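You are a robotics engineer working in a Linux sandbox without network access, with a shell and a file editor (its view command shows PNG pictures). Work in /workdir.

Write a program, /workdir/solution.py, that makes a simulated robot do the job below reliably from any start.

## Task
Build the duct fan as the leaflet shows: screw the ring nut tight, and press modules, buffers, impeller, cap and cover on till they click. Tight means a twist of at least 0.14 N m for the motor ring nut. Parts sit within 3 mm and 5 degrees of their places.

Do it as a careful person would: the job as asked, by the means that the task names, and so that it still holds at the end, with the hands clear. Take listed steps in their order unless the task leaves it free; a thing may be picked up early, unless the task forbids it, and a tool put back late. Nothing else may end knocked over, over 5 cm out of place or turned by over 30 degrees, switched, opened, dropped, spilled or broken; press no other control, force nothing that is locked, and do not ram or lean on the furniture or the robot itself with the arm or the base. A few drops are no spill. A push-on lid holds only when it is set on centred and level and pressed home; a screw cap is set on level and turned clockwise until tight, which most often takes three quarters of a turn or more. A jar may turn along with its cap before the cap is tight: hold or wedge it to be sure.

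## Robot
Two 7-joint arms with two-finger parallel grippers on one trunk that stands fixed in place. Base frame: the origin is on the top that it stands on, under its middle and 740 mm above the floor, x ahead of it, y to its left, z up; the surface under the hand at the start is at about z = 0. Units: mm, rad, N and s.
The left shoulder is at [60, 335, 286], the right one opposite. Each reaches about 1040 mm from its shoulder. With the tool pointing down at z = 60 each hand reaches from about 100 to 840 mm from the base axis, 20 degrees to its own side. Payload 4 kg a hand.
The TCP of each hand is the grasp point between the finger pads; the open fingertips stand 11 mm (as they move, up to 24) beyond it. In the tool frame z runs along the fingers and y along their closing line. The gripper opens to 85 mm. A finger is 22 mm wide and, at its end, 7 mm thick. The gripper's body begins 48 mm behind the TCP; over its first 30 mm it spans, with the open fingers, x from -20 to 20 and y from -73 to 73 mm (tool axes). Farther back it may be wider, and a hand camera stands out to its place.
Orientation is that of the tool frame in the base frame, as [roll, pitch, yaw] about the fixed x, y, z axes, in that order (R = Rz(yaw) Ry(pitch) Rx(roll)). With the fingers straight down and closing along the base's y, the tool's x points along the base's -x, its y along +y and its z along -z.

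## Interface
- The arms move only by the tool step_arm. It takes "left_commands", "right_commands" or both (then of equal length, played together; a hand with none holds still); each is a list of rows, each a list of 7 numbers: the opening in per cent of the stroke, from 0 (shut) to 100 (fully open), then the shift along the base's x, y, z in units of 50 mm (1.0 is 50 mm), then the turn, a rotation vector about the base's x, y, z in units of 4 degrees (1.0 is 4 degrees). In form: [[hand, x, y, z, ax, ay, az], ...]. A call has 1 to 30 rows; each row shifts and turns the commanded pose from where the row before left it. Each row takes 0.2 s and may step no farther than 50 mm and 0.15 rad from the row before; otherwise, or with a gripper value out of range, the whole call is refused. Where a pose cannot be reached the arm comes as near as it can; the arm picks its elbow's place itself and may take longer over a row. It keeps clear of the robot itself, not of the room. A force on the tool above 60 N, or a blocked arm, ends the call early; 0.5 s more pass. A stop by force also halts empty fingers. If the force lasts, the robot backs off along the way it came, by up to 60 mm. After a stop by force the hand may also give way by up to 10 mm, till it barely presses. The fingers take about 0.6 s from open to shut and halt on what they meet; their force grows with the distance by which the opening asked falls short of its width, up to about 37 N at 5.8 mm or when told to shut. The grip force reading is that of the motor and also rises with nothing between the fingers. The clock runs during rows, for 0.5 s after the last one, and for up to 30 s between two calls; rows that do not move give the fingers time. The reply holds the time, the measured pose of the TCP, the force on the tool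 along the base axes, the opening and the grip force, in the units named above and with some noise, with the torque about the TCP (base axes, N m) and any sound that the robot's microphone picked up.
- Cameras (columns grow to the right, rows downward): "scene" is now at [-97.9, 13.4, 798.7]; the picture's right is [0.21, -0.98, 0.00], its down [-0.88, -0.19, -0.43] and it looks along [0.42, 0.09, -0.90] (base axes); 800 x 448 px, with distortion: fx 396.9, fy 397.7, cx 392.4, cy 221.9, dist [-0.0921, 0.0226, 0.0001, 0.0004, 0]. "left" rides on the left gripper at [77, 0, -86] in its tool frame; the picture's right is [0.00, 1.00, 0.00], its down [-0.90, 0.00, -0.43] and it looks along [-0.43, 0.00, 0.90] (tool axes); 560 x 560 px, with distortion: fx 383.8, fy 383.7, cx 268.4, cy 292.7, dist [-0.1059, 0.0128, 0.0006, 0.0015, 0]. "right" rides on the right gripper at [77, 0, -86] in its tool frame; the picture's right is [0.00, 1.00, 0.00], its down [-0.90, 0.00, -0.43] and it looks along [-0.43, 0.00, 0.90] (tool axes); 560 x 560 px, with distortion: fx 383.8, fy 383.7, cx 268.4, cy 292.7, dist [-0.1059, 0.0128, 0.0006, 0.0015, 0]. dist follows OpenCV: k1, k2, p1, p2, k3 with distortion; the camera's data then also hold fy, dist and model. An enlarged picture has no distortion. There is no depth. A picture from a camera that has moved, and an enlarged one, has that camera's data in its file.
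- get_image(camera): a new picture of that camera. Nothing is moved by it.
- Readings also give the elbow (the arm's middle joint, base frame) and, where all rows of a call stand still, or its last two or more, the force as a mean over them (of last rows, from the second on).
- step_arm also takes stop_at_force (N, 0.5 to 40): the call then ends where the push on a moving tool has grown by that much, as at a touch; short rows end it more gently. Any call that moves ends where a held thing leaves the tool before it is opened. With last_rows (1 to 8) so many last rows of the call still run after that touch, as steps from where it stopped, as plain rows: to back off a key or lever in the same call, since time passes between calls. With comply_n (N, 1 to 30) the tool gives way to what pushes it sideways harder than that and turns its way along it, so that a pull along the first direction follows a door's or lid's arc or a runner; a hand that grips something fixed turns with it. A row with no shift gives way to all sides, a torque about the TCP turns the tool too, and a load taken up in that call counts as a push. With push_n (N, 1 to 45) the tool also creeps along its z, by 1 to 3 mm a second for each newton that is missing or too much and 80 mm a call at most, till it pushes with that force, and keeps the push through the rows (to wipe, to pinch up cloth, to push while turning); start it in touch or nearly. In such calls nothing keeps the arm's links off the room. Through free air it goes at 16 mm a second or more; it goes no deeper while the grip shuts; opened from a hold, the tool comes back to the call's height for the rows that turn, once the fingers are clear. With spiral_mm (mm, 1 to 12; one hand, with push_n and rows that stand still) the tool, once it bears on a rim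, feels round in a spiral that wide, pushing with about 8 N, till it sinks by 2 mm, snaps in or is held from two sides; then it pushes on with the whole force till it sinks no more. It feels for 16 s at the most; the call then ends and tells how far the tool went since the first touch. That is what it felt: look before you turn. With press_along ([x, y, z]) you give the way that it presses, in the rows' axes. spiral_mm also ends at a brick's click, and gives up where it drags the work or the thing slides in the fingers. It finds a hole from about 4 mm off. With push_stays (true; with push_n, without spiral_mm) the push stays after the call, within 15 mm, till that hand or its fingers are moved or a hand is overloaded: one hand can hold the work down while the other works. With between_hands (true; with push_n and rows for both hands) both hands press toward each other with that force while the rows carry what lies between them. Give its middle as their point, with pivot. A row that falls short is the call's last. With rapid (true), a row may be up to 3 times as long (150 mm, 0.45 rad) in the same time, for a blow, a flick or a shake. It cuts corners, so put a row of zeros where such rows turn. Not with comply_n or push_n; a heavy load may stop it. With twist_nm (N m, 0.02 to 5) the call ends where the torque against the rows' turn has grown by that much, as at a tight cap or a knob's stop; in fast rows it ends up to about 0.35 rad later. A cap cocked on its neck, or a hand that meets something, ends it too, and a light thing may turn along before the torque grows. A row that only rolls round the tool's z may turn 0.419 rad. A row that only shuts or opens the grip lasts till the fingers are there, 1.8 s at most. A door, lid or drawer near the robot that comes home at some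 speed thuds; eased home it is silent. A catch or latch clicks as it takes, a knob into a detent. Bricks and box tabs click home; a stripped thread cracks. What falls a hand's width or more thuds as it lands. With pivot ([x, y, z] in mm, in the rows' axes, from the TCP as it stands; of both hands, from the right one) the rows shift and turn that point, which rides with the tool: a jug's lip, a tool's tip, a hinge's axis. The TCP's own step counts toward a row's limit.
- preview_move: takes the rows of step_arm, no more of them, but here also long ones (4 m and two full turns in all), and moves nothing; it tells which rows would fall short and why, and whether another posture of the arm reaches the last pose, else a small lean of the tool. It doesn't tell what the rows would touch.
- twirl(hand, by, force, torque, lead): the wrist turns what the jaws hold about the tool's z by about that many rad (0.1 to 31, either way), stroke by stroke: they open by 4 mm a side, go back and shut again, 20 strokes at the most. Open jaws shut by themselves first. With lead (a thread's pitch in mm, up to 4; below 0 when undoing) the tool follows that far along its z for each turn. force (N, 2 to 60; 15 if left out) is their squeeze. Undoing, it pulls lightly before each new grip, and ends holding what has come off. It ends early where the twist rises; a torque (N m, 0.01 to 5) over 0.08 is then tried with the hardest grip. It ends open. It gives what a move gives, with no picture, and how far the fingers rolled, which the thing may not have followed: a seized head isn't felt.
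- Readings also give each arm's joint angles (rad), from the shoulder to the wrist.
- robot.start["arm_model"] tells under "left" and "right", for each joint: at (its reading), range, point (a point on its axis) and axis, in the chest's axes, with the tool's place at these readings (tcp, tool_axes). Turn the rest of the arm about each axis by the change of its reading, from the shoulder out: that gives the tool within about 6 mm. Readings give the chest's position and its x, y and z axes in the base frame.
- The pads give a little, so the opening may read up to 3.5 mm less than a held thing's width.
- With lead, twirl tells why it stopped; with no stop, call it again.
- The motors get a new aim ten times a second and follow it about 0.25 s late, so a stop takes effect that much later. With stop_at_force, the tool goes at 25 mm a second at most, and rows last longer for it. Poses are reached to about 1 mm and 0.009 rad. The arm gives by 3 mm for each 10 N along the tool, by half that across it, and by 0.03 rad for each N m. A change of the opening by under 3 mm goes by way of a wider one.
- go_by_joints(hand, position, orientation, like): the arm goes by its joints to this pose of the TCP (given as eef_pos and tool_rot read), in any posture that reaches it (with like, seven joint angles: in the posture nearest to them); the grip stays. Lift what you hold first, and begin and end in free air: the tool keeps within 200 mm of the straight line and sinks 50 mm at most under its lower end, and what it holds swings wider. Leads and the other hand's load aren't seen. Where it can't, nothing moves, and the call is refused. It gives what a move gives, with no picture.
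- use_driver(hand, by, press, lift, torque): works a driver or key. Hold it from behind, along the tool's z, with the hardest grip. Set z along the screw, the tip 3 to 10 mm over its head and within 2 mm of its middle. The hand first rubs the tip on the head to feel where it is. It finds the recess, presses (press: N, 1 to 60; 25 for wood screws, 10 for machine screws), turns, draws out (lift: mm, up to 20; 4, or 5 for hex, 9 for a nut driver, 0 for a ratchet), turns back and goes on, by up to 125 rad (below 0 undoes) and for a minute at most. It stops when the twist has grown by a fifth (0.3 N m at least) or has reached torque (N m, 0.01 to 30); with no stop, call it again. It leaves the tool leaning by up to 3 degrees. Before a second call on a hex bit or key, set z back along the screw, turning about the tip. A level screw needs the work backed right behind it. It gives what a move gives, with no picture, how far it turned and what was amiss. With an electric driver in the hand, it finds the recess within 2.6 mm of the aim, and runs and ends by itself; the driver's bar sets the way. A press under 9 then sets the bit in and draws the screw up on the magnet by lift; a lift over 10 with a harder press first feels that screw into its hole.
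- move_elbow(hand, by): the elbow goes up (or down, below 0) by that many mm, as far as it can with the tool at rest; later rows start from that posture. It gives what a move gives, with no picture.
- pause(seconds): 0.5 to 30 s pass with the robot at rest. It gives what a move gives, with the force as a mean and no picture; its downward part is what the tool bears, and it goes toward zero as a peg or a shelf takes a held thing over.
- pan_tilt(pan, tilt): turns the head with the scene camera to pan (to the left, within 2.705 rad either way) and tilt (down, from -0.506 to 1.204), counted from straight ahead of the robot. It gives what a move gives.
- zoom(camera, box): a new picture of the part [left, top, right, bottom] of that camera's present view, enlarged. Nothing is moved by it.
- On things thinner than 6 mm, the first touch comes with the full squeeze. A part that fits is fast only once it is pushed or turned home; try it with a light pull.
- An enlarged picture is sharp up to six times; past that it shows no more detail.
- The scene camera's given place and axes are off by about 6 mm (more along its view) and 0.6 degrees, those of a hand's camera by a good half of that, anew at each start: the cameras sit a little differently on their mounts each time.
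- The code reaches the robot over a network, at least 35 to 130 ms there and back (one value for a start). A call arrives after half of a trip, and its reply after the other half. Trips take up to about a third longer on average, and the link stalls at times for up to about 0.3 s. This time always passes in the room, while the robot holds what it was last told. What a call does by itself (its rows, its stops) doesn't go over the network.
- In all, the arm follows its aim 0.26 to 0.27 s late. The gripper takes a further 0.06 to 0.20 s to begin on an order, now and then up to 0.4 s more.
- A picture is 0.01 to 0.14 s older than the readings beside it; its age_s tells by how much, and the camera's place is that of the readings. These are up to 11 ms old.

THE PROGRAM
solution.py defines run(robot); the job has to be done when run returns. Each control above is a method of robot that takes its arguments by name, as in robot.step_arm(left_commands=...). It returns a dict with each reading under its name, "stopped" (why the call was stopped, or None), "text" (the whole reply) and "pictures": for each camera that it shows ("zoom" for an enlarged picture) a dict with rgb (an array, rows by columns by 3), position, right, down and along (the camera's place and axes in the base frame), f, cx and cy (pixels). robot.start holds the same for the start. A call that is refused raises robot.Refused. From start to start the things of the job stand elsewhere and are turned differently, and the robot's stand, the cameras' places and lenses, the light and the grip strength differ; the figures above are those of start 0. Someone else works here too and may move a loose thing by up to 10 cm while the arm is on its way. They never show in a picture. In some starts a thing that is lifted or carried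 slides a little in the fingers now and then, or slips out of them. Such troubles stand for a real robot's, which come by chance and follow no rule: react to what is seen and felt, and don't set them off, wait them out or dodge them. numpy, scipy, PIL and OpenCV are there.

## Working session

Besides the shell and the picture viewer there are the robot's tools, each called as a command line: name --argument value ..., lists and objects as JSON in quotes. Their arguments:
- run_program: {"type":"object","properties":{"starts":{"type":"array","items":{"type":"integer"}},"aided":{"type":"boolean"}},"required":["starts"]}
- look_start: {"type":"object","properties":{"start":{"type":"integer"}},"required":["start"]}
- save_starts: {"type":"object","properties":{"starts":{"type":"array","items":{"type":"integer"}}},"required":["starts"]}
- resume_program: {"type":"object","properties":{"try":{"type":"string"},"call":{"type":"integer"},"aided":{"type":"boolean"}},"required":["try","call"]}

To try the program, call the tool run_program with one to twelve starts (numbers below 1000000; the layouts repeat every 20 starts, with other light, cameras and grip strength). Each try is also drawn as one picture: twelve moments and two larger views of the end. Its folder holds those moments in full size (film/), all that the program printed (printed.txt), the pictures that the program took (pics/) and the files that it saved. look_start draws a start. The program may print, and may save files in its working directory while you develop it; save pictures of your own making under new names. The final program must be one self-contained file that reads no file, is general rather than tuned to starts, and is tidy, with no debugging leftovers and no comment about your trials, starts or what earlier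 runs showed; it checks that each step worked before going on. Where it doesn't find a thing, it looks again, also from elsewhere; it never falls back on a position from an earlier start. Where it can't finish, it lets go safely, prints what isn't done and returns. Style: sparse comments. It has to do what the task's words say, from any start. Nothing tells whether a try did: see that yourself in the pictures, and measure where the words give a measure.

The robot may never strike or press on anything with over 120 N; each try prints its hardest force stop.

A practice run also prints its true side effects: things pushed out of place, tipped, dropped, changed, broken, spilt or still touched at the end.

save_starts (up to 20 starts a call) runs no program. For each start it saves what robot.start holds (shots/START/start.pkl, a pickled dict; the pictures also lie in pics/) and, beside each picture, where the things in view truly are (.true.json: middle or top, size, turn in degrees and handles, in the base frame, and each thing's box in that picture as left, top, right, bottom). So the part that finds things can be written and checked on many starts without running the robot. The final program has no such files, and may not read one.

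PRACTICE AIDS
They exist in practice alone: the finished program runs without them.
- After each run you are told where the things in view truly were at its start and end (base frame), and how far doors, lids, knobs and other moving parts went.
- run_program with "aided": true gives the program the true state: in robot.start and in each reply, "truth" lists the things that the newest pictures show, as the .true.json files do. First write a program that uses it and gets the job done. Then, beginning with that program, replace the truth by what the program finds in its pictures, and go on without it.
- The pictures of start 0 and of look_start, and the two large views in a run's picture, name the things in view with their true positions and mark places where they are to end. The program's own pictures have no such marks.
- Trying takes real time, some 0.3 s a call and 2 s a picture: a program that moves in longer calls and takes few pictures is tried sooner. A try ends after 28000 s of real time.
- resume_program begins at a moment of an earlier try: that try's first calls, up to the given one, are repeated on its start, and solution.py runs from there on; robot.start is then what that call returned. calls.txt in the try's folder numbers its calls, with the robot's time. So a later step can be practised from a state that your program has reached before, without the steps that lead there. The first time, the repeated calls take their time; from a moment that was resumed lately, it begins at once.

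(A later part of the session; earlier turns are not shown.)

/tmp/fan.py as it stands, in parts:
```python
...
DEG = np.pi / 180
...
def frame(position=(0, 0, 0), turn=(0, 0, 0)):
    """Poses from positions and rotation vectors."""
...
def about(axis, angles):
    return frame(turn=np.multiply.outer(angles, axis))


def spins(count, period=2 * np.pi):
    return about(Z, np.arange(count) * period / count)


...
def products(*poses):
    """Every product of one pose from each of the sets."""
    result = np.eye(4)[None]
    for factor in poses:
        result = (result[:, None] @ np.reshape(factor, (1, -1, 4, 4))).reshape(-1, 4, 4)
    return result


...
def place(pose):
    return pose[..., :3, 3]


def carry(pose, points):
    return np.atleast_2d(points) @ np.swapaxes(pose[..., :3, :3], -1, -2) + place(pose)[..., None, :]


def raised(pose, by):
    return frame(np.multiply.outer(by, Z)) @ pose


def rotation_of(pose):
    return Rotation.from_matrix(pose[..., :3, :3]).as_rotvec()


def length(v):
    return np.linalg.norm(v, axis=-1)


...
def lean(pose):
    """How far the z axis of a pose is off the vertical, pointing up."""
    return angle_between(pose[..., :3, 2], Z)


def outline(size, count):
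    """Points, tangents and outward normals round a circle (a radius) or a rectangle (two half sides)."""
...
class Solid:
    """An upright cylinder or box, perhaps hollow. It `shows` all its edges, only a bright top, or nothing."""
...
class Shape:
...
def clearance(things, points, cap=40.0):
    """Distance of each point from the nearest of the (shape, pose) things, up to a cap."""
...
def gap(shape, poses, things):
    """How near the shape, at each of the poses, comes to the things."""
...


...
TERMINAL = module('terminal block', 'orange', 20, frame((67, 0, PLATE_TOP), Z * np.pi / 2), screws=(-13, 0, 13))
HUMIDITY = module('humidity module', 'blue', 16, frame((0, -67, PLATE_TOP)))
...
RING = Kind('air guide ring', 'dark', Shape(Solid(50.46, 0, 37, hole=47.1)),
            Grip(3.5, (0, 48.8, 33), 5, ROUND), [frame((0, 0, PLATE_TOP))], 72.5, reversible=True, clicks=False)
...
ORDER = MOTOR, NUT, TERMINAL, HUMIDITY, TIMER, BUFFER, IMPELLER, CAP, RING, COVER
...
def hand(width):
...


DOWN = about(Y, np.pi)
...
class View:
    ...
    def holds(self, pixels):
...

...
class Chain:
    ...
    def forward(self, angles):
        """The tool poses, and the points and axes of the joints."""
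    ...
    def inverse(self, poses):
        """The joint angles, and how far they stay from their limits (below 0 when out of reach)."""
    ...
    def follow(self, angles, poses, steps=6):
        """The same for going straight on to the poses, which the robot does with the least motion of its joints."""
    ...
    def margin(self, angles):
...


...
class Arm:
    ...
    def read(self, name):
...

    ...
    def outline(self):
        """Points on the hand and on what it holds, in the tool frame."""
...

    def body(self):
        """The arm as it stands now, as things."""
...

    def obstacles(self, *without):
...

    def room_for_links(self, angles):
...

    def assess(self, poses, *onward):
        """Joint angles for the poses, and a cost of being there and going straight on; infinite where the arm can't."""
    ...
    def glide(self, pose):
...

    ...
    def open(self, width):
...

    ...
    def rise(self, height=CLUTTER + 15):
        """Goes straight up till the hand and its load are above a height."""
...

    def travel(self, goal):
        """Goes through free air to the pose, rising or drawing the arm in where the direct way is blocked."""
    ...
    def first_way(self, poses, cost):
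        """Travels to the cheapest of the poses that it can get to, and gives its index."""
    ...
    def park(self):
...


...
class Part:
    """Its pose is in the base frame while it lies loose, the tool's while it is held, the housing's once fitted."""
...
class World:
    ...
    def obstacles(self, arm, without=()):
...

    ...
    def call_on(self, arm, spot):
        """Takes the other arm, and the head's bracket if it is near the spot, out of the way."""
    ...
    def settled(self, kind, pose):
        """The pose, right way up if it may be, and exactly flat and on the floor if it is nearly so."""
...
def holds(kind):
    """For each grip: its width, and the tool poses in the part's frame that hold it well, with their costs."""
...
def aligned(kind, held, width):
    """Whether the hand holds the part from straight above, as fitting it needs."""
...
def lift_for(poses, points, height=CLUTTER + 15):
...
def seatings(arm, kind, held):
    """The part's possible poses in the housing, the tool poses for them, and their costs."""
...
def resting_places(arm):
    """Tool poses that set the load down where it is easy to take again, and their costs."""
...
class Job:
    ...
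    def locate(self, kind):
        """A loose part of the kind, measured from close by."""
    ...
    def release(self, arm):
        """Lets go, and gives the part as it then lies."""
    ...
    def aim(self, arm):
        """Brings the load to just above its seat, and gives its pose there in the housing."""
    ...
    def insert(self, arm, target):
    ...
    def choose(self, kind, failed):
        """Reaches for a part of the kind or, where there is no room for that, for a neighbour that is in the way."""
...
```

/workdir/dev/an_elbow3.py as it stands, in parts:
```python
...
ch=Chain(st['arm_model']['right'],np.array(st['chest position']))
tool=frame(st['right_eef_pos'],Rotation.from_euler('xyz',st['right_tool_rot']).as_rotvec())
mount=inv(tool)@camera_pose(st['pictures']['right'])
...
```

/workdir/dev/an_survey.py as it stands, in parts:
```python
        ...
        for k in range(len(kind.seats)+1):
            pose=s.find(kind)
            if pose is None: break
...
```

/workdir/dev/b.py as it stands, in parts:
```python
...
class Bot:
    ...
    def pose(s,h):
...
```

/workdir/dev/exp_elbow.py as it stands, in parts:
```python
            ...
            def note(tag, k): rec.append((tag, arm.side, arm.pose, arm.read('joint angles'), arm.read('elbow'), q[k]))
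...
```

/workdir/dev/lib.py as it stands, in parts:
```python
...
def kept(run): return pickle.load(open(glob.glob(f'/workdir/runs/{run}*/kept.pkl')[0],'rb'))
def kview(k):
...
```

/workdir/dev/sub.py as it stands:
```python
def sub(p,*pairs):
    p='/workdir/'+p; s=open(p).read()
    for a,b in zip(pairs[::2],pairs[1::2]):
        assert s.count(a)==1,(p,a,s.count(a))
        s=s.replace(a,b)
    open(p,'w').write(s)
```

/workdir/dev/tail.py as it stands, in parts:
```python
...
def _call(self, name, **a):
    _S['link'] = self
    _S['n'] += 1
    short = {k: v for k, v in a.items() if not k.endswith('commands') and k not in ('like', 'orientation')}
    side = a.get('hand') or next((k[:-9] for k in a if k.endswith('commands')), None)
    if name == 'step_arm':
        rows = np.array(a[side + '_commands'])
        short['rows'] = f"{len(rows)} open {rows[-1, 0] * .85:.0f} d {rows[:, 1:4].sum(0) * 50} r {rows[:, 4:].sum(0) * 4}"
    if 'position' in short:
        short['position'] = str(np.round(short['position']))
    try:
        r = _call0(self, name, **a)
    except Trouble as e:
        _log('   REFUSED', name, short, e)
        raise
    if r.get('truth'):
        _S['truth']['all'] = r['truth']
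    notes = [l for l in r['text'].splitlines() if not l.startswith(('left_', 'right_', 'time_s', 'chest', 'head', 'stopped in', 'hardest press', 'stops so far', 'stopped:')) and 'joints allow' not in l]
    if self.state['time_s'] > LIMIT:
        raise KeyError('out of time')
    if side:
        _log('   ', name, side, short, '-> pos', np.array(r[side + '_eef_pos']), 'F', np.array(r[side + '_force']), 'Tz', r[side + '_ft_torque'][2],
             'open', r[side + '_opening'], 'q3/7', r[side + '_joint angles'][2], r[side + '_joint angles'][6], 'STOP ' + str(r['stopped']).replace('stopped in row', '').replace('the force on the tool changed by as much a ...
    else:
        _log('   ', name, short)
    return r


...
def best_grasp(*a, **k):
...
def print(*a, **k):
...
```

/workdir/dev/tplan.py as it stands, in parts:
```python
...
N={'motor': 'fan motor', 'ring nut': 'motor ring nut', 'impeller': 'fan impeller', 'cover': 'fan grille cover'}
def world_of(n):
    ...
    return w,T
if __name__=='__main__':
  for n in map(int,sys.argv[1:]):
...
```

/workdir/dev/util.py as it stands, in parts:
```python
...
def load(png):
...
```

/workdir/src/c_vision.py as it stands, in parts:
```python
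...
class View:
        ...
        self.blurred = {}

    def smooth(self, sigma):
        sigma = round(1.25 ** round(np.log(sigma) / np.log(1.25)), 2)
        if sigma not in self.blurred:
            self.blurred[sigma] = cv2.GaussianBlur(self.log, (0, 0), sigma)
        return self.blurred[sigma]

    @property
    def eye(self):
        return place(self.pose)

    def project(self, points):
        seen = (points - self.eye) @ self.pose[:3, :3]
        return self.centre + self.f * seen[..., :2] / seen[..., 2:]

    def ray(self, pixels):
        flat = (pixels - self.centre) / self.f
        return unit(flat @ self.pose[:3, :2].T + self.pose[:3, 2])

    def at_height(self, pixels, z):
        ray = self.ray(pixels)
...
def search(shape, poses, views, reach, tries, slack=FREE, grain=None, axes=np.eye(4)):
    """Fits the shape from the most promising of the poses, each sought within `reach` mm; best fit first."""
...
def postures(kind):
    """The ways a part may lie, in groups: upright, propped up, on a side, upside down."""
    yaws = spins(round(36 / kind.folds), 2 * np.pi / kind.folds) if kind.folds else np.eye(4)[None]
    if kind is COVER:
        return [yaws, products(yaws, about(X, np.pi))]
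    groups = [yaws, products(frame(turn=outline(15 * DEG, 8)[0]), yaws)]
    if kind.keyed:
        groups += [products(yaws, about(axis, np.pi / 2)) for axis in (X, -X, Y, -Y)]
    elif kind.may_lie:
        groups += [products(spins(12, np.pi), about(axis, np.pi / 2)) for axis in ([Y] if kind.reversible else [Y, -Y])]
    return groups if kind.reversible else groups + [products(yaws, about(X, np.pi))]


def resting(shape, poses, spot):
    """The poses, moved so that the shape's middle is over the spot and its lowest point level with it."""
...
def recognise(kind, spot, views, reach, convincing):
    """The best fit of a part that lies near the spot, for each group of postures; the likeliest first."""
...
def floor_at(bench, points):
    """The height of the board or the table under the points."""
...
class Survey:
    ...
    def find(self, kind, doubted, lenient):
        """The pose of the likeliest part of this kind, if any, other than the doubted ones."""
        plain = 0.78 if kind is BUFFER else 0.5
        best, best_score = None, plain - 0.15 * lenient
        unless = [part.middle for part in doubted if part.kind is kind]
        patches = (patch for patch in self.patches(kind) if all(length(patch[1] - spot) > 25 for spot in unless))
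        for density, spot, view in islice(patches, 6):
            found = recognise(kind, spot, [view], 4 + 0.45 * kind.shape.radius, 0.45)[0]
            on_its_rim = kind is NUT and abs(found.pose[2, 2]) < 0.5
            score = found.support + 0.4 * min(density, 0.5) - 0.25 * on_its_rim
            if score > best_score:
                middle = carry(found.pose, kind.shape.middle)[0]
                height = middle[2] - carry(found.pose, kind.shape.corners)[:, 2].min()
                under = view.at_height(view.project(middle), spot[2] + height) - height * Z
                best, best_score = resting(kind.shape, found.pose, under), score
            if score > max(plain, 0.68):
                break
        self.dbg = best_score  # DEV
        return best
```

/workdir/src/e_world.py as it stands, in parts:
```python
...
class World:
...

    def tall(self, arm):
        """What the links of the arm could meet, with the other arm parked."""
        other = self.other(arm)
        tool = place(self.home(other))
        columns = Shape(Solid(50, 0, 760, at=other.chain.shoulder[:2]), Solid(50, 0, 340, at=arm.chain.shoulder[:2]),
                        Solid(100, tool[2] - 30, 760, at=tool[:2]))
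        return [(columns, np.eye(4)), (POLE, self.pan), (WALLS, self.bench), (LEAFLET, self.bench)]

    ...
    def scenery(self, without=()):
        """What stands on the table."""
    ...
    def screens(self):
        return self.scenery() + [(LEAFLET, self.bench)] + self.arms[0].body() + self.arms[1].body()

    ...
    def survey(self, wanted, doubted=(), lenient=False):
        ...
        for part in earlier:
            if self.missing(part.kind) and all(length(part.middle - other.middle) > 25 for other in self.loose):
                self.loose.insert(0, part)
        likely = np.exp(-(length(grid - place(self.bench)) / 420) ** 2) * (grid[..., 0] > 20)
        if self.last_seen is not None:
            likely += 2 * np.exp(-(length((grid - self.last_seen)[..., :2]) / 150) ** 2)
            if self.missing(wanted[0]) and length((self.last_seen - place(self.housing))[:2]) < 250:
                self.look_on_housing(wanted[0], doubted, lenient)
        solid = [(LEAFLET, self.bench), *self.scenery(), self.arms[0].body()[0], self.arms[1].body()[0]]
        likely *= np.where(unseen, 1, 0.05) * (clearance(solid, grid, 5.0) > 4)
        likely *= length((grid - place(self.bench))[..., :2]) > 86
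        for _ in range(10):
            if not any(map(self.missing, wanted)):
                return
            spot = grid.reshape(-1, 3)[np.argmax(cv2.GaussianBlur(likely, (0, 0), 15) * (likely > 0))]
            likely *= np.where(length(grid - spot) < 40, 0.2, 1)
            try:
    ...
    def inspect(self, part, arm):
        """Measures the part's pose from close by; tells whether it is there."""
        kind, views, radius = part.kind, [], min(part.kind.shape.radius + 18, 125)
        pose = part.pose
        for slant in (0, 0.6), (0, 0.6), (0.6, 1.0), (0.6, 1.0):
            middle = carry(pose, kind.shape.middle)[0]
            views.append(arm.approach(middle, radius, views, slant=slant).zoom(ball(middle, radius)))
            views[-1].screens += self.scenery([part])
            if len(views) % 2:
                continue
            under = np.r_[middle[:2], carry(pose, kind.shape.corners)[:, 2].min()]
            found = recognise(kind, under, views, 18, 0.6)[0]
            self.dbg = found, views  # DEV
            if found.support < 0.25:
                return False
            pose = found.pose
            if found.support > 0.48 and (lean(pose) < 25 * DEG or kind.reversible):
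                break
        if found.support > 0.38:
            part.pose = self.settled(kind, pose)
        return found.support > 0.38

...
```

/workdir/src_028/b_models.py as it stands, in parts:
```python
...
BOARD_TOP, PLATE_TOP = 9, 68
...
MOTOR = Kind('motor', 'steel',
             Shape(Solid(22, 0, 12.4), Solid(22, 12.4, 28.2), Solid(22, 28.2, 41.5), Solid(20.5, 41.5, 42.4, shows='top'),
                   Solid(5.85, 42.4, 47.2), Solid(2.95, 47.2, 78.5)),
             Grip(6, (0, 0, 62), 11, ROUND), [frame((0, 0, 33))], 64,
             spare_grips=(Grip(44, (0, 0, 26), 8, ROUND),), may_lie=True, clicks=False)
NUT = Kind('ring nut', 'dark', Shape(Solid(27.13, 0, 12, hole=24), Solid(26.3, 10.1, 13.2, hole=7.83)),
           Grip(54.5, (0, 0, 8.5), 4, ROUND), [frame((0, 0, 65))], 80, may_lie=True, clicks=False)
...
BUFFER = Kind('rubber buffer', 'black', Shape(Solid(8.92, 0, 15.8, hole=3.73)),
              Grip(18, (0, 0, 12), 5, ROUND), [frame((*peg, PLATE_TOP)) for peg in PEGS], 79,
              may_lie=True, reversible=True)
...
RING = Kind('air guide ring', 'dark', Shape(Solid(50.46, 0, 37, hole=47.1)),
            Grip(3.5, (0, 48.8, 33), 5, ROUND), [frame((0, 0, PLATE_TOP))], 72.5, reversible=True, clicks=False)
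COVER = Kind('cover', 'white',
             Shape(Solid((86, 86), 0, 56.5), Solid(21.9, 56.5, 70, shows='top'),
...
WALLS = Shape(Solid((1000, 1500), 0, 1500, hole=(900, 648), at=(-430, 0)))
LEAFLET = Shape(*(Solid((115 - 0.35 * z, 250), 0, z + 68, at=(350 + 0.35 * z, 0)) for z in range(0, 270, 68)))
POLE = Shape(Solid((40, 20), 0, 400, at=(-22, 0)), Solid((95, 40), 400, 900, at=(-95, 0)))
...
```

View /workdir/pics/m1.png

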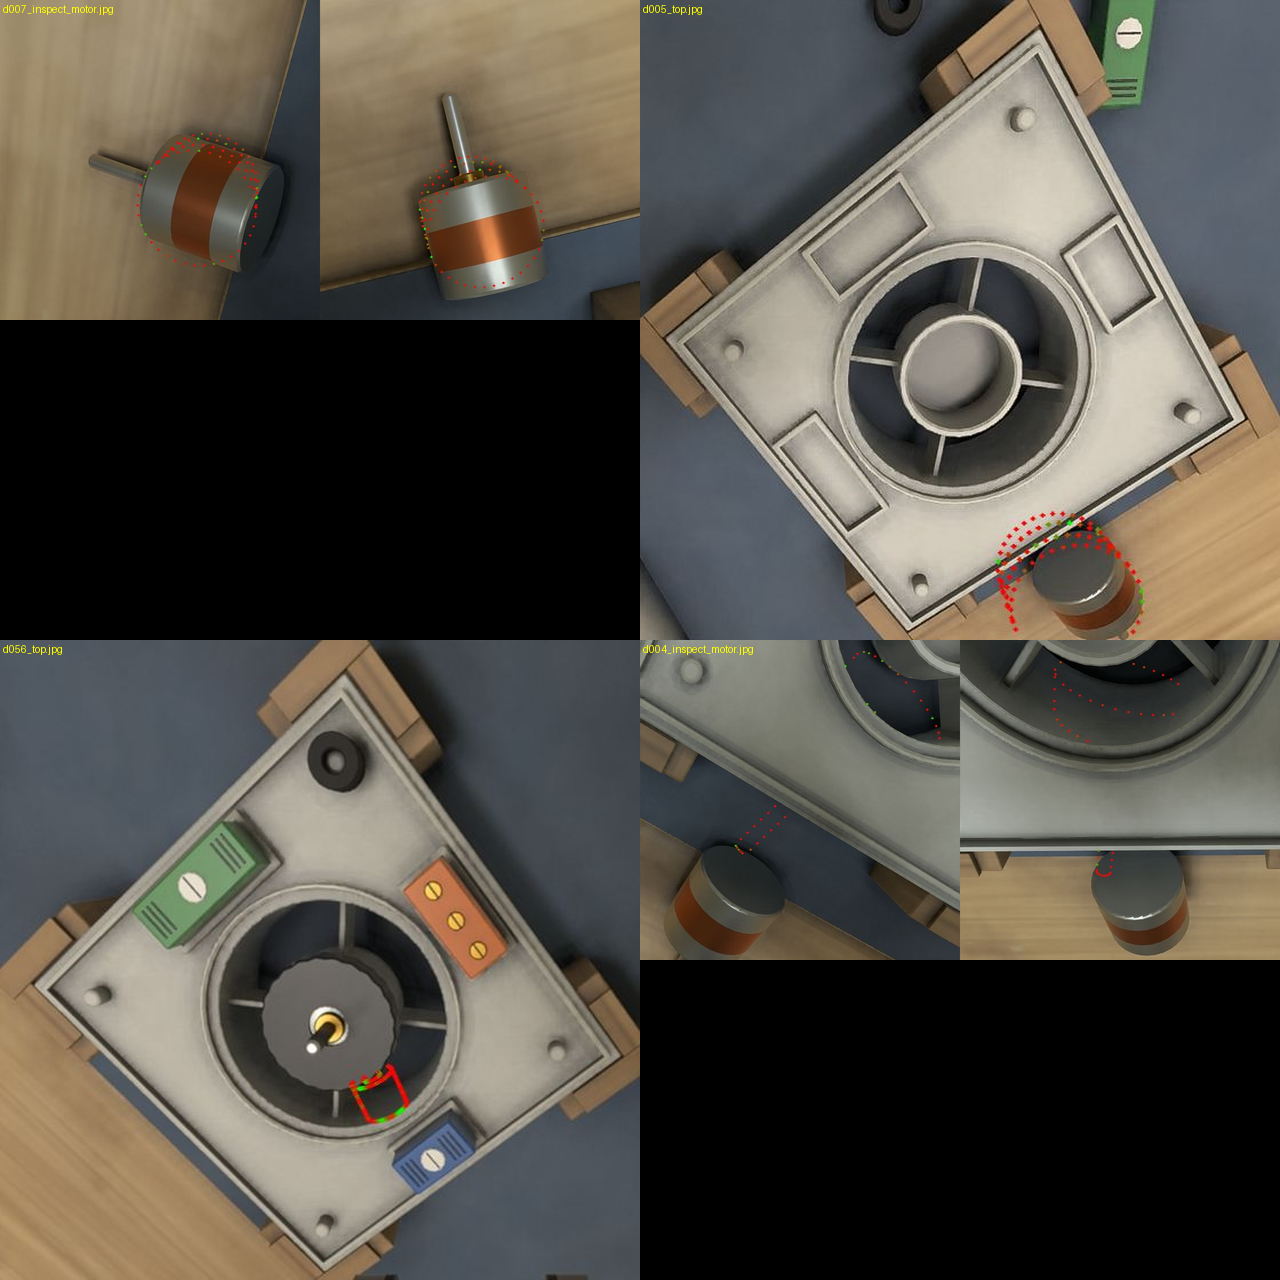

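```bash
cd /workdir && export OMP_NUM_THREADS=1 && cat > /tmp/e3.py <<'EOF'
import sys
sys.path.insert(0,'dev')
from sub import sub
sub('src/b_models.py',
"LEAFLET = Shape(*(Solid((115 - 0.35 * z, 250), 0, z + 68, at=(350 + 0.35 * z, 0)) for z in range(0, 270, 68)))",
"LEAFLET, LEAFLET_STAND = Shape(Solid((60, 246), 0, 335, at=(60, 0))), frame(243 * X, 36 * DEG * Y)",
"[frame((0, 0, PLATE_TOP))], 72.5, reversible=True, clicks=False)", "[frame((0, 0, PLATE_TOP))], 72.5,\n            may_lie=True, reversible=True, clicks=False)")
sub('src/e_world.py',
'''    def tall(self, arm):
''', '''    @property
    def leaflet(self):
        return LEAFLET, self.bench @ LEAFLET_STAND

    def tall(self, arm):
''',
"(WALLS, self.bench), (LEAFLET, self.bench)]", "(WALLS, self.bench), self.leaflet]",
"self.scenery() + [(LEAFLET, self.bench)] +", "self.scenery() + [self.leaflet] +",
"solid = [(LEAFLET, self.bench), ", "solid = [self.leaflet, ",
'''            found = recognise(kind, under, views, 18, 0.6)[0]
''', '''            found = recognise(kind, under, views, 18, 0.6)[0]
            if found.support < 0.48:
                found = max(found, search(kind.shape, pose[None], views, 18, 1)[0], key=lambda f: f.evidence)
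''')
sub('src/c_vision.py',
'''        groups += [products(spins(12, np.pi), about(axis, np.pi / 2)) for axis in ([Y] if kind.reversible else [Y, -Y])]
''', '''        groups += [products(spins(12, np.pi), about(axis, np.array([72, 90, 108]) * DEG))
                   for axis in ([Y] if kind.reversible else [Y, -Y])]
''',
'''        plain = 0.78 if kind is BUFFER else 0.5
''', '''        plain = 0.78 if kind is BUFFER else 0.65 if self.lift else 0.5
''',
'''        unless = [part.middle for part in doubted if part.kind is kind]
        patches = (patch for patch in self.patches(kind) if all(length(patch[1] - spot) > 25 for spot in unless))
        for density, spot, view in islice(patches, 6):
            found = recognise(kind, spot, [view], 4 + 0.45 * kind.shape.radius, 0.45)[0]
            on_its_rim = kind is NUT and abs(found.pose[2, 2]) < 0.5
            score = found.support + 0.4 * min(density, 0.5) - 0.25 * on_its_rim
            if score > best_score:
                middle = carry(found.pose, kind.shape.middle)[0]
                height = middle[2] - carry(found.pose, kind.shape.corners)[:, 2].min()
                under = view.at_height(view.project(middle), spot[2] + height) - height * Z
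                best, best_score = resting(kind.shape, found.pose, under), score
            if score > max(plain, 0.68):
                break
''', '''        for density, spot, view in islice(self.patches(kind), 6 + len(doubted)):
            found = recognise(kind, spot, [view], 4 + 0.45 * kind.shape.radius, 0.45)[0]
            middle = carry(found.pose, kind.shape.middle)[0]
            height = middle[2] - carry(found.pose, kind.shape.corners)[:, 2].min()
            under = view.at_height(view.project(middle), spot[2] + height) - height * Z
            on_its_rim = kind is NUT and abs(found.pose[2, 2]) < 0.5
            score = found.support + 0.4 * min(density, 0.5) - 0.25 * on_its_rim
            if score > best_score and all(length((under - part.middle)[:2]) > 20 for part in doubted if part.kind is kind):
                best, best_score = resting(kind.shape, found.pose, under), score
            if best_score > max(plain, 0.68):
                break
''')
EOF
python3 /tmp/e3.py; cat > /tmp/t7.py <<'EOF'
import sys; sys.path.insert(0,'/workdir/dev')
from lib import *
K=kept('032_start69')
for name in 'd007_inspect_motor','d008_inspect_motor':
    vs=[kview(v) for v in K[name]['views']]
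    t=time.time(); f=recognise(MOTOR,np.array([161,31.5,0]),vs,18,0.6)
    print([(round(x.support,2),round(lean(x.pose)/DEG)) for x in f],carry(f[0].pose,MOTOR.shape.middle),time.time()-t)
EOF
timeout 300 python3 /tmp/t7.py; sed -i 's/pose=s.find(kind)/pose=s.find(kind,[],True)/' dev/an_survey.py; timeout 400 python3 dev/an_survey.py runs/028_start41 runs/028_start48 runs/028_start46 runs/028_start58 runs/032_start71 runs/028_start59
```

```text
[(np.float64(0.69), 109), (np.float64(0.17), 179), (np.float64(0.16), 0), (np.float64(0.17), 90), (np.float64(0.14), 17)] [[164.28  29.72  21.17]] 2.3739821910858154
[(np.float64(0.68), 109), (np.float64(0.16), 180), (np.float64(0.18), 90), (np.float64(0.16), 0), (np.float64(0.14), 17)] [[164.26  29.71  21.53]] 2.2158122062683105
028_start41 imp 0.92 ter 0.90 hum 0.97 tim 0.79 sha 0.90 cov 0.92 air 0.91 air!GHOST 0.68 rin 0.83 rin!GHOST 0.63 mot 0.78 mot!GHOST 0.39 b 0.92 b 1.01 b 0.99
028_start48 imp 0.90 ter 0.92 hum 0.90 tim 0.60 sha 1.01 cov 0.78 air 0.93 air!GHOST 0.75 rin 0.79 rin!GHOST 0.49 mot 0.63 mot!GHOST 0.51 b 0.99 b 1.05 b 0.98 b 0.92
028_start46 imp 0.92 ter 0.95 hum 0.96 tim!GHOST 0.88 sha 0.81 cov 0.79 air 1.00 air!GHOST 0.53 rin 0.80 rin!GHOST 0.51 mot 0.78 mot!GHOST 0.73 b 0.98 b 0.99 b 0.99 b 0.98
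028_start58 imp 0.87 ter 0.86 hum 0.94 tim 0.92 sha 0.87 cov 0.81 air 0.81 air!GHOST 0.53 rin 0.80 rin!GHOST 0.41 mot 0.66 mot!GHOST 0.38 b 0.94 b 0.86 b 0.85 b 0.92
032_start71 imp 0.91 ter 0.88 hum 0.81 tim 0.88 sha 0.82 cov 0.96 air 0.96 air!GHOST 0.63 rin 0.81 rin!GHOST 0.36 mot 0.73 mot!GHOST 0.48 b 0.97 b 0.87 b 0.94 b 0.90
028_start59 imp 0.87 ter 0.82 hum 0.98 tim 0.94 sha 0.99 cov 0.93 air 0.97 air!GHOST 0.60 rin 0.81 rin!GHOST 0.48 mot 0.72 mot!GHOST 0.56 b 0.97 b 0.99 b 0.95 b 0.96
```

```bash
cd /workdir && export OMP_NUM_THREADS=1 && python3 - <<'EOF'
import sys
sys.path.insert(0,'dev')
from sub import sub
sub('src/c_vision.py', "on_its_rim = kind is NUT and", "on_its_rim = kind in (NUT, RING) and")
EOF
cat > dev/plan_all.py <<'EOF'
import sys; sys.path.insert(0,'/workdir/dev')
from tplan import *
import re
def truth_of(n):
    """all things seen in any saved start of the layout"""
    T=[]
    for m in n%20,60+n%20,80+n%20:
        for f in glob.glob(f'/workdir/shots/{m}/pics/*.true.json'):
            t=json.load(open(f)); t=t if isinstance(t,list) else t['things']
            T+=[x for x in t if 'centre' in x and not any(length(np.subtract(x['centre'],y['centre']))<8 and x['name'][:6]==y['name'][:6] for y in T)]
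    return T
def fill(w,T):
    for k in ORDER:
        for t in T:
            if t['name'].startswith(N.get(k.name,k.name)) and 'work' not in t['name']:
                c=np.array(t['centre'],float); turn=about(Z,(t.get('yaw',0)+90*(k.folds==2))*DEG)@about(X,np.pi/2*(t.get('tilt',0)>60))
                w.loose.append(Part(k,resting(k.shape,turn,np.r_[c[:2],floor_at(w.bench,c[None])])))
def job_of(n):
    w,T=world_of(n); j=Job.__new__(Job); j.world=w; j.link=w.link; r=w.link.robot
    r.st.update(text='',stopped=None); r.pause=lambda **k: r.st
    for a in w.arms:
        def play(steps,a=a,**k):
            way=np.sum(steps,0); aim=frame(place(a.aim)+way[:3],way[3:])@frame(turn=rotation_of(a.aim))
            q=a.chain.follow(a.read('joint angles')[None],aim[None])[0][0]
            r.st.update({a.side+'_eef_pos':place(aim),a.side+'_tool_rot':Rotation.from_matrix(aim[:3,:3]).as_euler('xyz'),a.side+'_joint angles':q,a.side+'_opening':a.load.width if a.load else a.asked}); w.link.state.update(r.st); a.pose=a.aim=aim; return True
        a.play=play
    w.remeasure=lambda arm: None; w.look_at=lambda p: True
    j.locate=lambda kind: [p for p in w.loose if p.kind is kind][-1]
    for a in w.arms: a.park()
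    return j,w
def run_plan(n,rng=None):
    j,w=job_of(n); fill(w,truth_of(n)); out=[]
    for kind in ORDER:
        while any(p.kind is kind for p in w.loose):
            failed=[]; note=''
            if rng is not None:
                p=j.locate(kind)
                for _ in range(30):
                    pose=frame(np.r_[rng.uniform(-75,75,2),0])@p.pose; m=carry(pose,kind.shape.middle)[0]; pose=resting(kind.shape,pose,np.r_[m[:2],floor_at(w.bench,m[None])])
                    if 70<m[0]<620 and abs(m[1]-place(w.bench)[1])<560 and gap(kind.shape,pose[None],w.scenery([p])+w.tall(w.arms[0])[1:]+[a.body()[0] for a in w.arms])[0]>20: p.pose=pose; break
            m0=j.locate(kind).middle
            for step in range(8):
                try:
                    part,g=j.choose(kind,failed); a=g.arm
                    a.glide(g.pose); w.loose.remove(part); a.load=Part(part.kind,g.held,g.width); a.open(0); a.rise()
                    if part.kind is kind and aligned(kind,g.held,g.width):
                        try:
                            tg,poses,cost=seatings(a,kind,g.held); i=a.first_way(raised(poses,max(kind.entry+15,128)-place(tg)[0,2]),cost)
                            a.glide(poses[i]); a.load=None; a.open(g.width+8); a.rise(); w.fitted.append(Part(kind,tg[i])); break
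                        except Blocked: note+='b'
                    note+='r' if part.kind is kind else 'n'
                    poses,cost=resting_places(a); goal=poses[a.first_way(raised(poses,lift_for(poses,a.outline())),cost)]; a.glide(goal)
                    p=j.release(a); p.pose=w.settled(p.kind,p.pose); a.rise()
                except Trouble as e:
                    note+=f'[{e}]'
                    for a in w.arms: a.load=None
                    if 'no way' in str(e) and note.count('no way')>1: w.loose.remove(j.locate(kind)); break
            else: note+='!!FAIL'; w.loose.remove(j.locate(kind))
            if note or failed: out.append(f'{kind.name[:3]}{m0[:2].round()}:{note}{"f"*len(failed)}')
    print(n,len(w.fitted),*out,flush=True)
if __name__=='__main__':
    seed=int(sys.argv[1])
    for n in map(int,sys.argv[2:]): run_plan(n,np.random.default_rng(seed*100+n) if seed else None)
EOF
(timeout 570 python3 dev/plan_all.py 0 11 0 1 2 3 4 5 6 7 8 > /tmp/p1.txt 2>&1 &); timeout 570 python3 dev/plan_all.py 0 9 10 12 13 14 15 16 17 18 19 > /tmp/p2.txt 2>&1; cat /tmp/p1.txt /tmp/p2.txt
```

```text
11 13 rub[ 253. -422.]:r cov[261. 399.]:r
0 13
9 13 tim[388. -98.]:r
10 13 rin[ 208. -411.]:r rub[ 202. -357.]:f rub[ 291. -350.]:r
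Traceback (most recent call last):
  File "/workdir/dev/plan_all.py", line 63, in <module>
    for n in map(int,sys.argv[2:]): run_plan(n,np.random.default_rng(seed*100+n) if seed else None)
                                    ~~~~~~~~^^^^^^^^^^^^^^^^^^^^^^^^^^^^^^^^^^^^^^^^^^^^^^^^^^^^^^^
  File "/workdir/dev/plan_all.py", line 44, in run_plan
    part,g=j.choose(kind,failed); a=g.arm
           ~~~~~~~~^^^^^^^^^^^^^
  File "/tmp/fan.py", line 1691, in choose
    world, wanted = self.world, self.locate(kind)
                                ~~~~~~~~~~~^^^^^^
  File "/workdir/dev/plan_all.py", line 28, in <lambda>
    j.locate=lambda kind: [p for p in w.loose if p.kind is kind][-1]
                          ~~~~~~~~~~~~~~~~~~~~~~~~~~~~~~~~~~~~~~^^^^
IndexError: list index out of range
```

```bash
cd /workdir && export OMP_NUM_THREADS=1 && python3 - <<'EOF'
import sys
sys.path.insert(0,'dev')
from sub import sub
sub('dev/plan_all.py', "                    for a in w.arms: a.load=None\n", "                    if any(a.load for a in w.arms):\n                        for a in w.arms: a.load=None\n                        note+='!!HELD'; break\n")
EOF
timeout 570 python3 dev/plan_all.py 0 12 13 14 15 16 17 18 19 > /tmp/p2.txt 2>&1; cat /tmp/p1.txt /tmp/p2.txt
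```

```text
11 13 rub[ 253. -422.]:r cov[261. 399.]:r
0 13
1 13 tim[ 174. -234.]:r rub[ 177. -300.]:rr rub[98. 11.]:r
2 13
3 13 tim[117.  -4.]:r rub[ 91. -62.]:r
4 13 ter[452. 105.]:r
5 13 rin[  46. -124.]:r tim[419. -74.]:r rub[ 132. -283.]:r cov[254. 349.]:r
6 13 rub[ 237. -437.]:rr cov[248. 355.]:r
7 13 ter[ 198. -360.]:r rub[ 255. -335.]:r
8 13 hum[ 276. -255.]:rf rub[ 184. -158.]:rr rub[ 80. -97.]:rf cov[236. 443.]:r
12 11 hum[ 239. -411.]:r[the left arm cannot get there]!!HELD tim[ 365. -275.]:[the left arm cannot get there][the left arm cannot get there][the left arm cannot get there][the left arm cannot get there][the left arm cannot get there][the left arm cannot get there][the left arm cannot get there][the left arm cannot get there]!!FAIL rub[ 252. -342.]:r
13 12 hum[204.  -8.]:[there is no way to take hold of the humidity module][there is no way to take hold of the humidity module] tim[ 262. -342.]:r
14 13 rub[  73. -238.]:r
15 12 mot[ 68. -79.]:rf tim[ 266. -378.]:r
16 13 rub[ 250. -411.]:rf
17 13 cov[263. 348.]:r
18 13 rub[ 131. -333.]:rr rub[ 227. -450.]:r
19 13 hum[ 410. -448.]:rr tim[ 294. -290.]:r
```

```bash
cd /workdir && export OMP_NUM_THREADS=1 && sed -i 's/90\*(k.folds==2)/90*(k in (TIMER,HUMIDITY))/' dev/plan_all.py && cat > /tmp/t8.py <<'EOF'
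import sys; sys.path.insert(0,'/workdir/dev')
from plan_all import *
for n in 12,13:
    j,w=job_of(n); fill(w,truth_of(n))
    print(n,place(w.bench)); 
    for k in MOTOR,NUT,TERMINAL:
        w.loose=[p for p in w.loose if p.kind is not k]; w.fitted.append(Part(k,k.seats[0]))
    p=j.locate(HUMIDITY); print(p.middle,p.pose[:3,0],lean(p.pose)/DEG,[(q.kind.name,q.middle) for q in w.loose if 0<length(q.middle-p.middle)<170])
    print([t for t in truth_of(n) if 'humid' in t['name']])
    for step in range(2):
        g=best_grasp(w,p,[])
        if not g: print('none'); break
        a=g.arm; print(a.side,g.cost,g.width,lean(g.pose@DOWN)/DEG,lean(g.held@DOWN)/DEG)
        w.call_on(a,p.middle); a.open(g.opening); a.travel(raised(g.pose,110)); a.glide(g.pose); w.loose.remove(p); a.load=Part(p.kind,g.held,g.width); a.open(0); a.rise()
        print(' q',a.read('joint angles'),a.room_for_links(a.read('joint angles')[None]),[round(float(clearance([t],carry(a.pose,a.outline())).min())) for t in a.obstacles()[:8]])
        if aligned(p.kind,g.held,g.width): break
        poses,cost=resting_places(a); print(np.sort(cost)[:5],place(poses[cost.argmin()]))
        try: goal=poses[a.first_way(raised(poses,lift_for(poses,a.outline())),cost)]
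        except Blocked as e: print(e); break
        a.glide(goal); p=j.release(a); a.rise(); print(p.middle,lean(p.pose)/DEG)
EOF
timeout 300 python3 /tmp/t8.py
```

```text
12 [325.  25.   0.]
[ 239.   -411.     20.35] [-0.87 -0.5   0.  ] 0.00011459665254114654 [('rubber buffer', array([ 252. , -342. ,   16.9])), ('rubber buffer', array([ 296. , -258. ,   16.9]))]
[{'name': 'humidity module', 'centre': [239.0, -411.0, 21.0], 'size': [18.0, 32.0, 23.0], 'yaw': 120.0, 'tilt': 0, 'foot_top_z': [9.0, 32.0], 'box': [584, 275, 604, 294]}]
left 8.447926727931486 32 16.000000000399634 16.000000000399634Traceback (most recent call last):
  File "/tmp/t8.py", line 14, in <module>
    w.call_on(a,p.middle); a.open(g.opening); a.travel(raised(g.pose,110)); a.glide(g.pose); w.loose.remove(p); a.load=Part(p.kind,g.held,g.width); a.open(0); a.rise()
                                              ~~~~~~~~^^^^^^^^^^^^^^^^^^^^
  File "/tmp/fan.py", line 954, in travel
    raise Blocked('there is no free way')
fan.Blocked: there is no free way
```

look_start --start 13

```text
time_s: 0.0
left_eef_pos: [543.2, -9.3, 317.2]
left_tool_rot: [-3.141, 0.0, -3.141]
left_force: [-0.9, 1.2, -0.1]
left_ft_torque: [0.0, 0.02, -0.01]
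left_opening: 85.6
left_grip_force: 0.1
left_joint angles: [0.492, 0.742, -0.326, 0.766, 0.22, 1.658, 2.424]
left_elbow: [311.4, 202.1, 597.9]
right_eef_pos: [465.3, -441.9, 292.1]
right_tool_rot: [3.141, 0.0, 3.141]
right_force: [0.2, 0.0, 0.0]
right_ft_torque: [0.0, 0.01, -0.01]
right_opening: 85.3
right_grip_force: 0.0
right_joint angles: [0.405, 0.374, 0.962, 1.593, -0.312, 1.339, -2.543]
right_elbow: [209.3, -274.8, 674.3]
chest position: [0.1, -0.1, 285.8]
chest axes: [[1.0, 0.0, 0.0], [0.0, 1.0, 0.0], [0.0, 0.0, 1.0]]
head pan, tilt: [0.091, 1.08]
pictures: runs/033_start13/pics/000_scene.png, runs/033_start13/pics/000_right.png, runs/033_start13/pics/000_left.png
```

View /workdir/runs/033_start13/pics/000_scene.png

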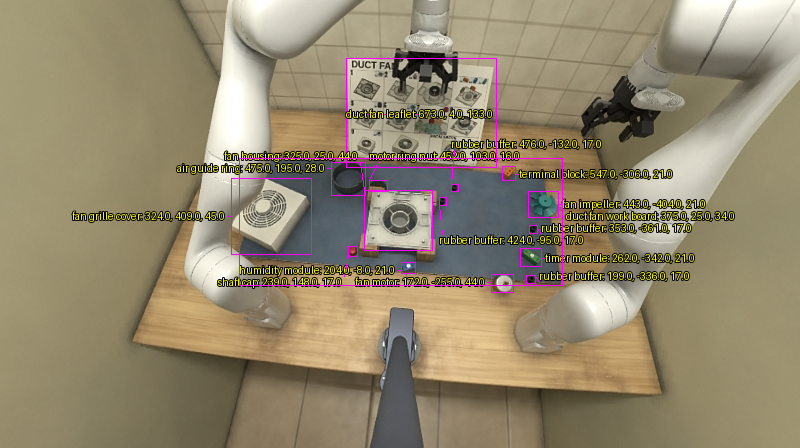

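```bash
cd /workdir && export OMP_NUM_THREADS=1 && cat > /tmp/t8.py <<'EOF'
import sys; sys.path.insert(0,'/workdir/dev')
from plan_all import *
for n in 12,13:
    j,w=job_of(n); fill(w,truth_of(n))
    print(n,place(w.bench)); 
    for k in MOTOR,NUT,TERMINAL:
        w.loose=[p for p in w.loose if p.kind is not k]; w.fitted.append(Part(k,k.seats[0]))
    p=j.locate(HUMIDITY); print(p.middle,p.pose[:3,0],lean(p.pose)/DEG,[(q.kind.name,q.middle) for q in w.loose if 0<length(q.middle-p.middle)<170])
    for width,tools,quality in holds(HUMIDITY):
        poses=p.pose@tools; ok=(lean(poses@DOWN)<30*DEG)
        poses=poses[ok]
        for a in w.arms:
            up=raised(poses,lift_for(poses,hand(width).corners)); q,m=a.chain.inverse(up); q2,m2=a.chain.follow(q,poses)
            print(width,a.side,len(poses),'ik',(m>0.03).sum(),(m2>0.03).sum(),'links',a.room_for_links(q).max().round(),a.room_for_links(q2).max().round(),[round(gap(hand(width+8),poses,[t]).max(),1) for t in w.tall(a)+w.scenery([p])[:3]])
EOF
timeout 300 python3 /tmp/t8.py
```

```text
12 [325.  25.   0.]
[ 239.   -411.     20.35] [-0.87 -0.5   0.  ] 0.00011459665254114654 [('rubber buffer', array([ 252. , -342. ,   16.9])), ('rubber buffer', array([ 296. , -258. ,   16.9]))]
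18 left 346 ik 0 1 links 21.0 48.0 [np.float64(40.0), np.float64(40.0), np.float64(40.0), np.float64(40.0), np.float64(40.0), np.float64(40.0), np.float64(40.0)]
18 right 346 ik 188 74 links 48.0 48.0 [np.float64(40.0), np.float64(40.0), np.float64(40.0), np.float64(40.0), np.float64(40.0), np.float64(40.0), np.float64(40.0)]
18 left 350 ik 0 0 links 21.0 48.0 [np.float64(40.0), np.float64(40.0), np.float64(40.0), np.float64(40.0), np.float64(40.0), np.float64(40.0), np.float64(40.0)]
18 right 350 ik 190 75 links 48.0 48.0 [np.float64(40.0), np.float64(40.0), np.float64(40.0), np.float64(40.0), np.float64(40.0), np.float64(40.0), np.float64(40.0)]
32 left 350 ik 110 119 links 31.0 48.0 [np.float64(40.0), np.float64(40.0), np.float64(40.0), np.float64(40.0), np.float64(40.0), np.float64(40.0), np.float64(40.0)]
32 right 350 ik 135 50 links 48.0 48.0 [np.float64(40.0), np.float64(40.0), np.float64(40.0), np.float64(40.0), np.float64(40.0), np.float64(40.0), np.float64(40.0)]
13 [325.  25.   0.]
[204.    -8.    20.35] [-0.39  0.92  0.  ] 0.00011459665254114654 [('shaft cap', array([239., 148.,  16.]))]
18 left 346 ik 173 149 links 48.0 48.0 [np.float64(40.0), np.float64(40.0), np.float64(40.0), np.float64(40.0), np.float64(40.0), np.float64(15.0), np.float64(-1.9)]
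18 right 346 ik 346 338 links 48.0 48.0 [np.float64(40.0), np.float64(40.0), np.float64(40.0), np.float64(40.0), np.float64(40.0), np.float64(15.0), np.float64(-1.9)]
18 left 350 ik 175 150 links 48.0 48.0 [np.float64(40.0), np.float64(40.0), np.float64(40.0), np.float64(40.0), np.float64(40.0), np.float64(15.3), np.float64(-3.4)]
18 right 350 ik 350 325 links 48.0 48.0 [np.float64(40.0), np.float64(40.0), np.float64(40.0), np.float64(40.0), np.float64(40.0), np.float64(15.3), np.float64(-3.4)]
32 left 350 ik 350 350 links 48.0 48.0 [np.float64(40.0), np.float64(40.0), np.float64(40.0), np.float64(40.0), np.float64(40.0), np.float64(4.5), np.float64(16.5)]
32 right 350 ik 350 300 links 48.0 48.0 [np.float64(40.0), np.float64(40.0), np.float64(40.0), np.float64(40.0), np.float64(40.0), np.float64(4.5), np.float64(16.5)]
```

```bash
cd /workdir && export OMP_NUM_THREADS=1 && cat > /tmp/t8.py <<'EOF'
import sys; sys.path.insert(0,'/workdir/dev')
from plan_all import *
j,w=job_of(12); fill(w,truth_of(12))
for k in MOTOR,NUT,TERMINAL:
    w.loose=[p for p in w.loose if p.kind is not k]; w.fitted.append(Part(k,k.seats[0]))
failed=[]
p,g=j.choose(HUMIDITY,failed); a=g.arm
print(a.side,len(failed),g.cost,g.width,lean(g.pose@DOWN)/DEG,place(a.pose),a.read('joint angles'))
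a.glide(g.pose); w.loose.remove(p); a.load=Part(p.kind,g.held,g.width); a.open(0); a.rise()
q0=a.read('joint angles')
print(place(a.pose),' q',q0,a.chain.margin(q0[None]),a.room_for_links(q0[None]),[round(float(clearance([t],carry(a.pose,a.outline())).min())) for t in a.obstacles()[:8]])
poses,cost=resting_places(a); print(np.sort(cost)[:5],place(poses[cost.argmin()]))
goal=raised(poses,lift_for(poses,a.outline()))[cost.argmin()]
end=a.chain.inverse(goal[None])[0][0]
drawn=np.array([(q[0], 0.15, 0, 1.7, 0, np.pi - 1.85, q[6]) for q in (q0, end)])
for q in end,drawn[0],a.chain.inverse(raised(a.pose,90)[None])[0][0]:
    path=np.linspace(q0,q,12); sw=carry(a.chain.forward(path)[0],a.outline())
    print(q,clearance(a.obstacles(),sw).min(1).round(),a.room_for_links(path).round(),sw[...,2].min(1).round())
print(a.assess(np.array([raised(a.pose,90),*a.chain.forward(drawn)[0]]))[1])
EOF
timeout 300 python3 /tmp/t8.py
```

```text
left 0 8.447926727931486 32 16.000000000399634 [ 236.36 -406.42  138.33] [ 1.37  1.06  0.    0.7   0.1   1.13 -0.35]
[ 236.36 -406.42  144.43]  q [ 1.37  1.05 -0.    0.69  0.1   1.14 -0.35] [0.65] [28.27] [34, 40, 40, 40, 40, 40, 40, 40]
[2.01 2.03 2.03 2.06 2.06] [487.36 350.42  38.43]
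[ 0.13  0.42  0.    1.96  0.41  0.69 -1.49] [34. -5. -1. 40. 40. 40. 40. 40. 40. 40. 40. 40.] [28.  4.  8. 48. 48. 48. 48. 48. 48. 48. 48. 48.] [115. 117. 118. 120. 121. 121. 122. 121. 121. 119. 117. 115.]
[ 1.37  0.15  0.    1.7   0.    1.29 -0.35] [34. 11.  9. 16. 19. 28. 40. 40. 40. 40. 40. 36.] [28. 26. 27. 32. 42. 48. 48. 48. 48. 48. 48. 48.] [115. 139. 161. 182. 201. 218. 233. 246. 256. 265. 270. 274.]
[ 1.37  1.04  0.    0.42  0.09  1.41 -0.33] [ 34.  26.  18.   9.   1.  -7. -13. -13. -13. -15. -16. -16.] [28. 28. 29. 29. 29. 29. 29. 29. 29. 28. 28. 28.] [115. 123. 131. 139. 148. 156. 164. 172. 180. 189. 197. 205.]
[0.09 0.   0.  ]
```

```bash
cd /workdir && export OMP_NUM_THREADS=1 && cat >> /tmp/t8.py <<'EOF'
try: print(a.first_way(raised(poses,lift_for(poses,a.outline())),cost))
except Blocked as e: print(e)
stops=np.array([a.pose,raised(a.pose,90),*a.chain.forward(drawn)[0],raised(goal,90),goal]); an,c=a.assess(stops); an[0]=q0
print(an,c)
for i,k in (0,2),(2,3),(2,5),(3,5):
    path=np.linspace(an[i],an[k],24); sw=carry(a.chain.forward(path)[0],a.outline())
    print(i,k,[round(float(clearance([t],sw).min())) for t in a.obstacles()[:8]],a.room_for_links(path).min().round(),sw[...,2].min().round())
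EOF
timeout 300 python3 /tmp/t8.py | tail -13
```

```text
[ 1.37  1.04  0.    0.42  0.09  1.41 -0.33] [ 34.  26.  18.   9.   1.  -7. -13. -13. -13. -15. -16. -16.] [28. 28. 29. 29. 29. 29. 29. 29. 29. 28. 28. 28.] [115. 123. 131. 139. 148. 156. 164. 172. 180. 189. 197. 205.]
[0.09 0.   0.  ]
the left arm cannot get there
[[ 1.37  1.05 -0.    0.69  0.1   1.14 -0.35]
 [ 1.37  1.04  0.    0.42  0.09  1.41 -0.33]
 [ 1.37  0.15  0.    1.7   0.    1.29 -0.35]
 [ 0.14  0.15  0.    1.7   0.    1.29 -1.49]
 [ 0.13  0.28  0.    1.82  0.32  0.96 -1.35]
 [ 0.13  0.42  0.    1.96  0.41  0.69 -1.49]] [0.   0.09 0.   0.   0.   0.  ]
0 2 [1, 36, 40, 40, 40, 40, 40, 40] 26.0 115.0
2 3 [40, 36, 40, 40, 40, 40, 40, 40] 48.0 274.0
2 5 [40, 36, 40, 40, 40, 40, 40, 40] 48.0 115.0
3 5 [40, 40, 40, 40, 40, 40, 40, 40] 48.0 115.0
```

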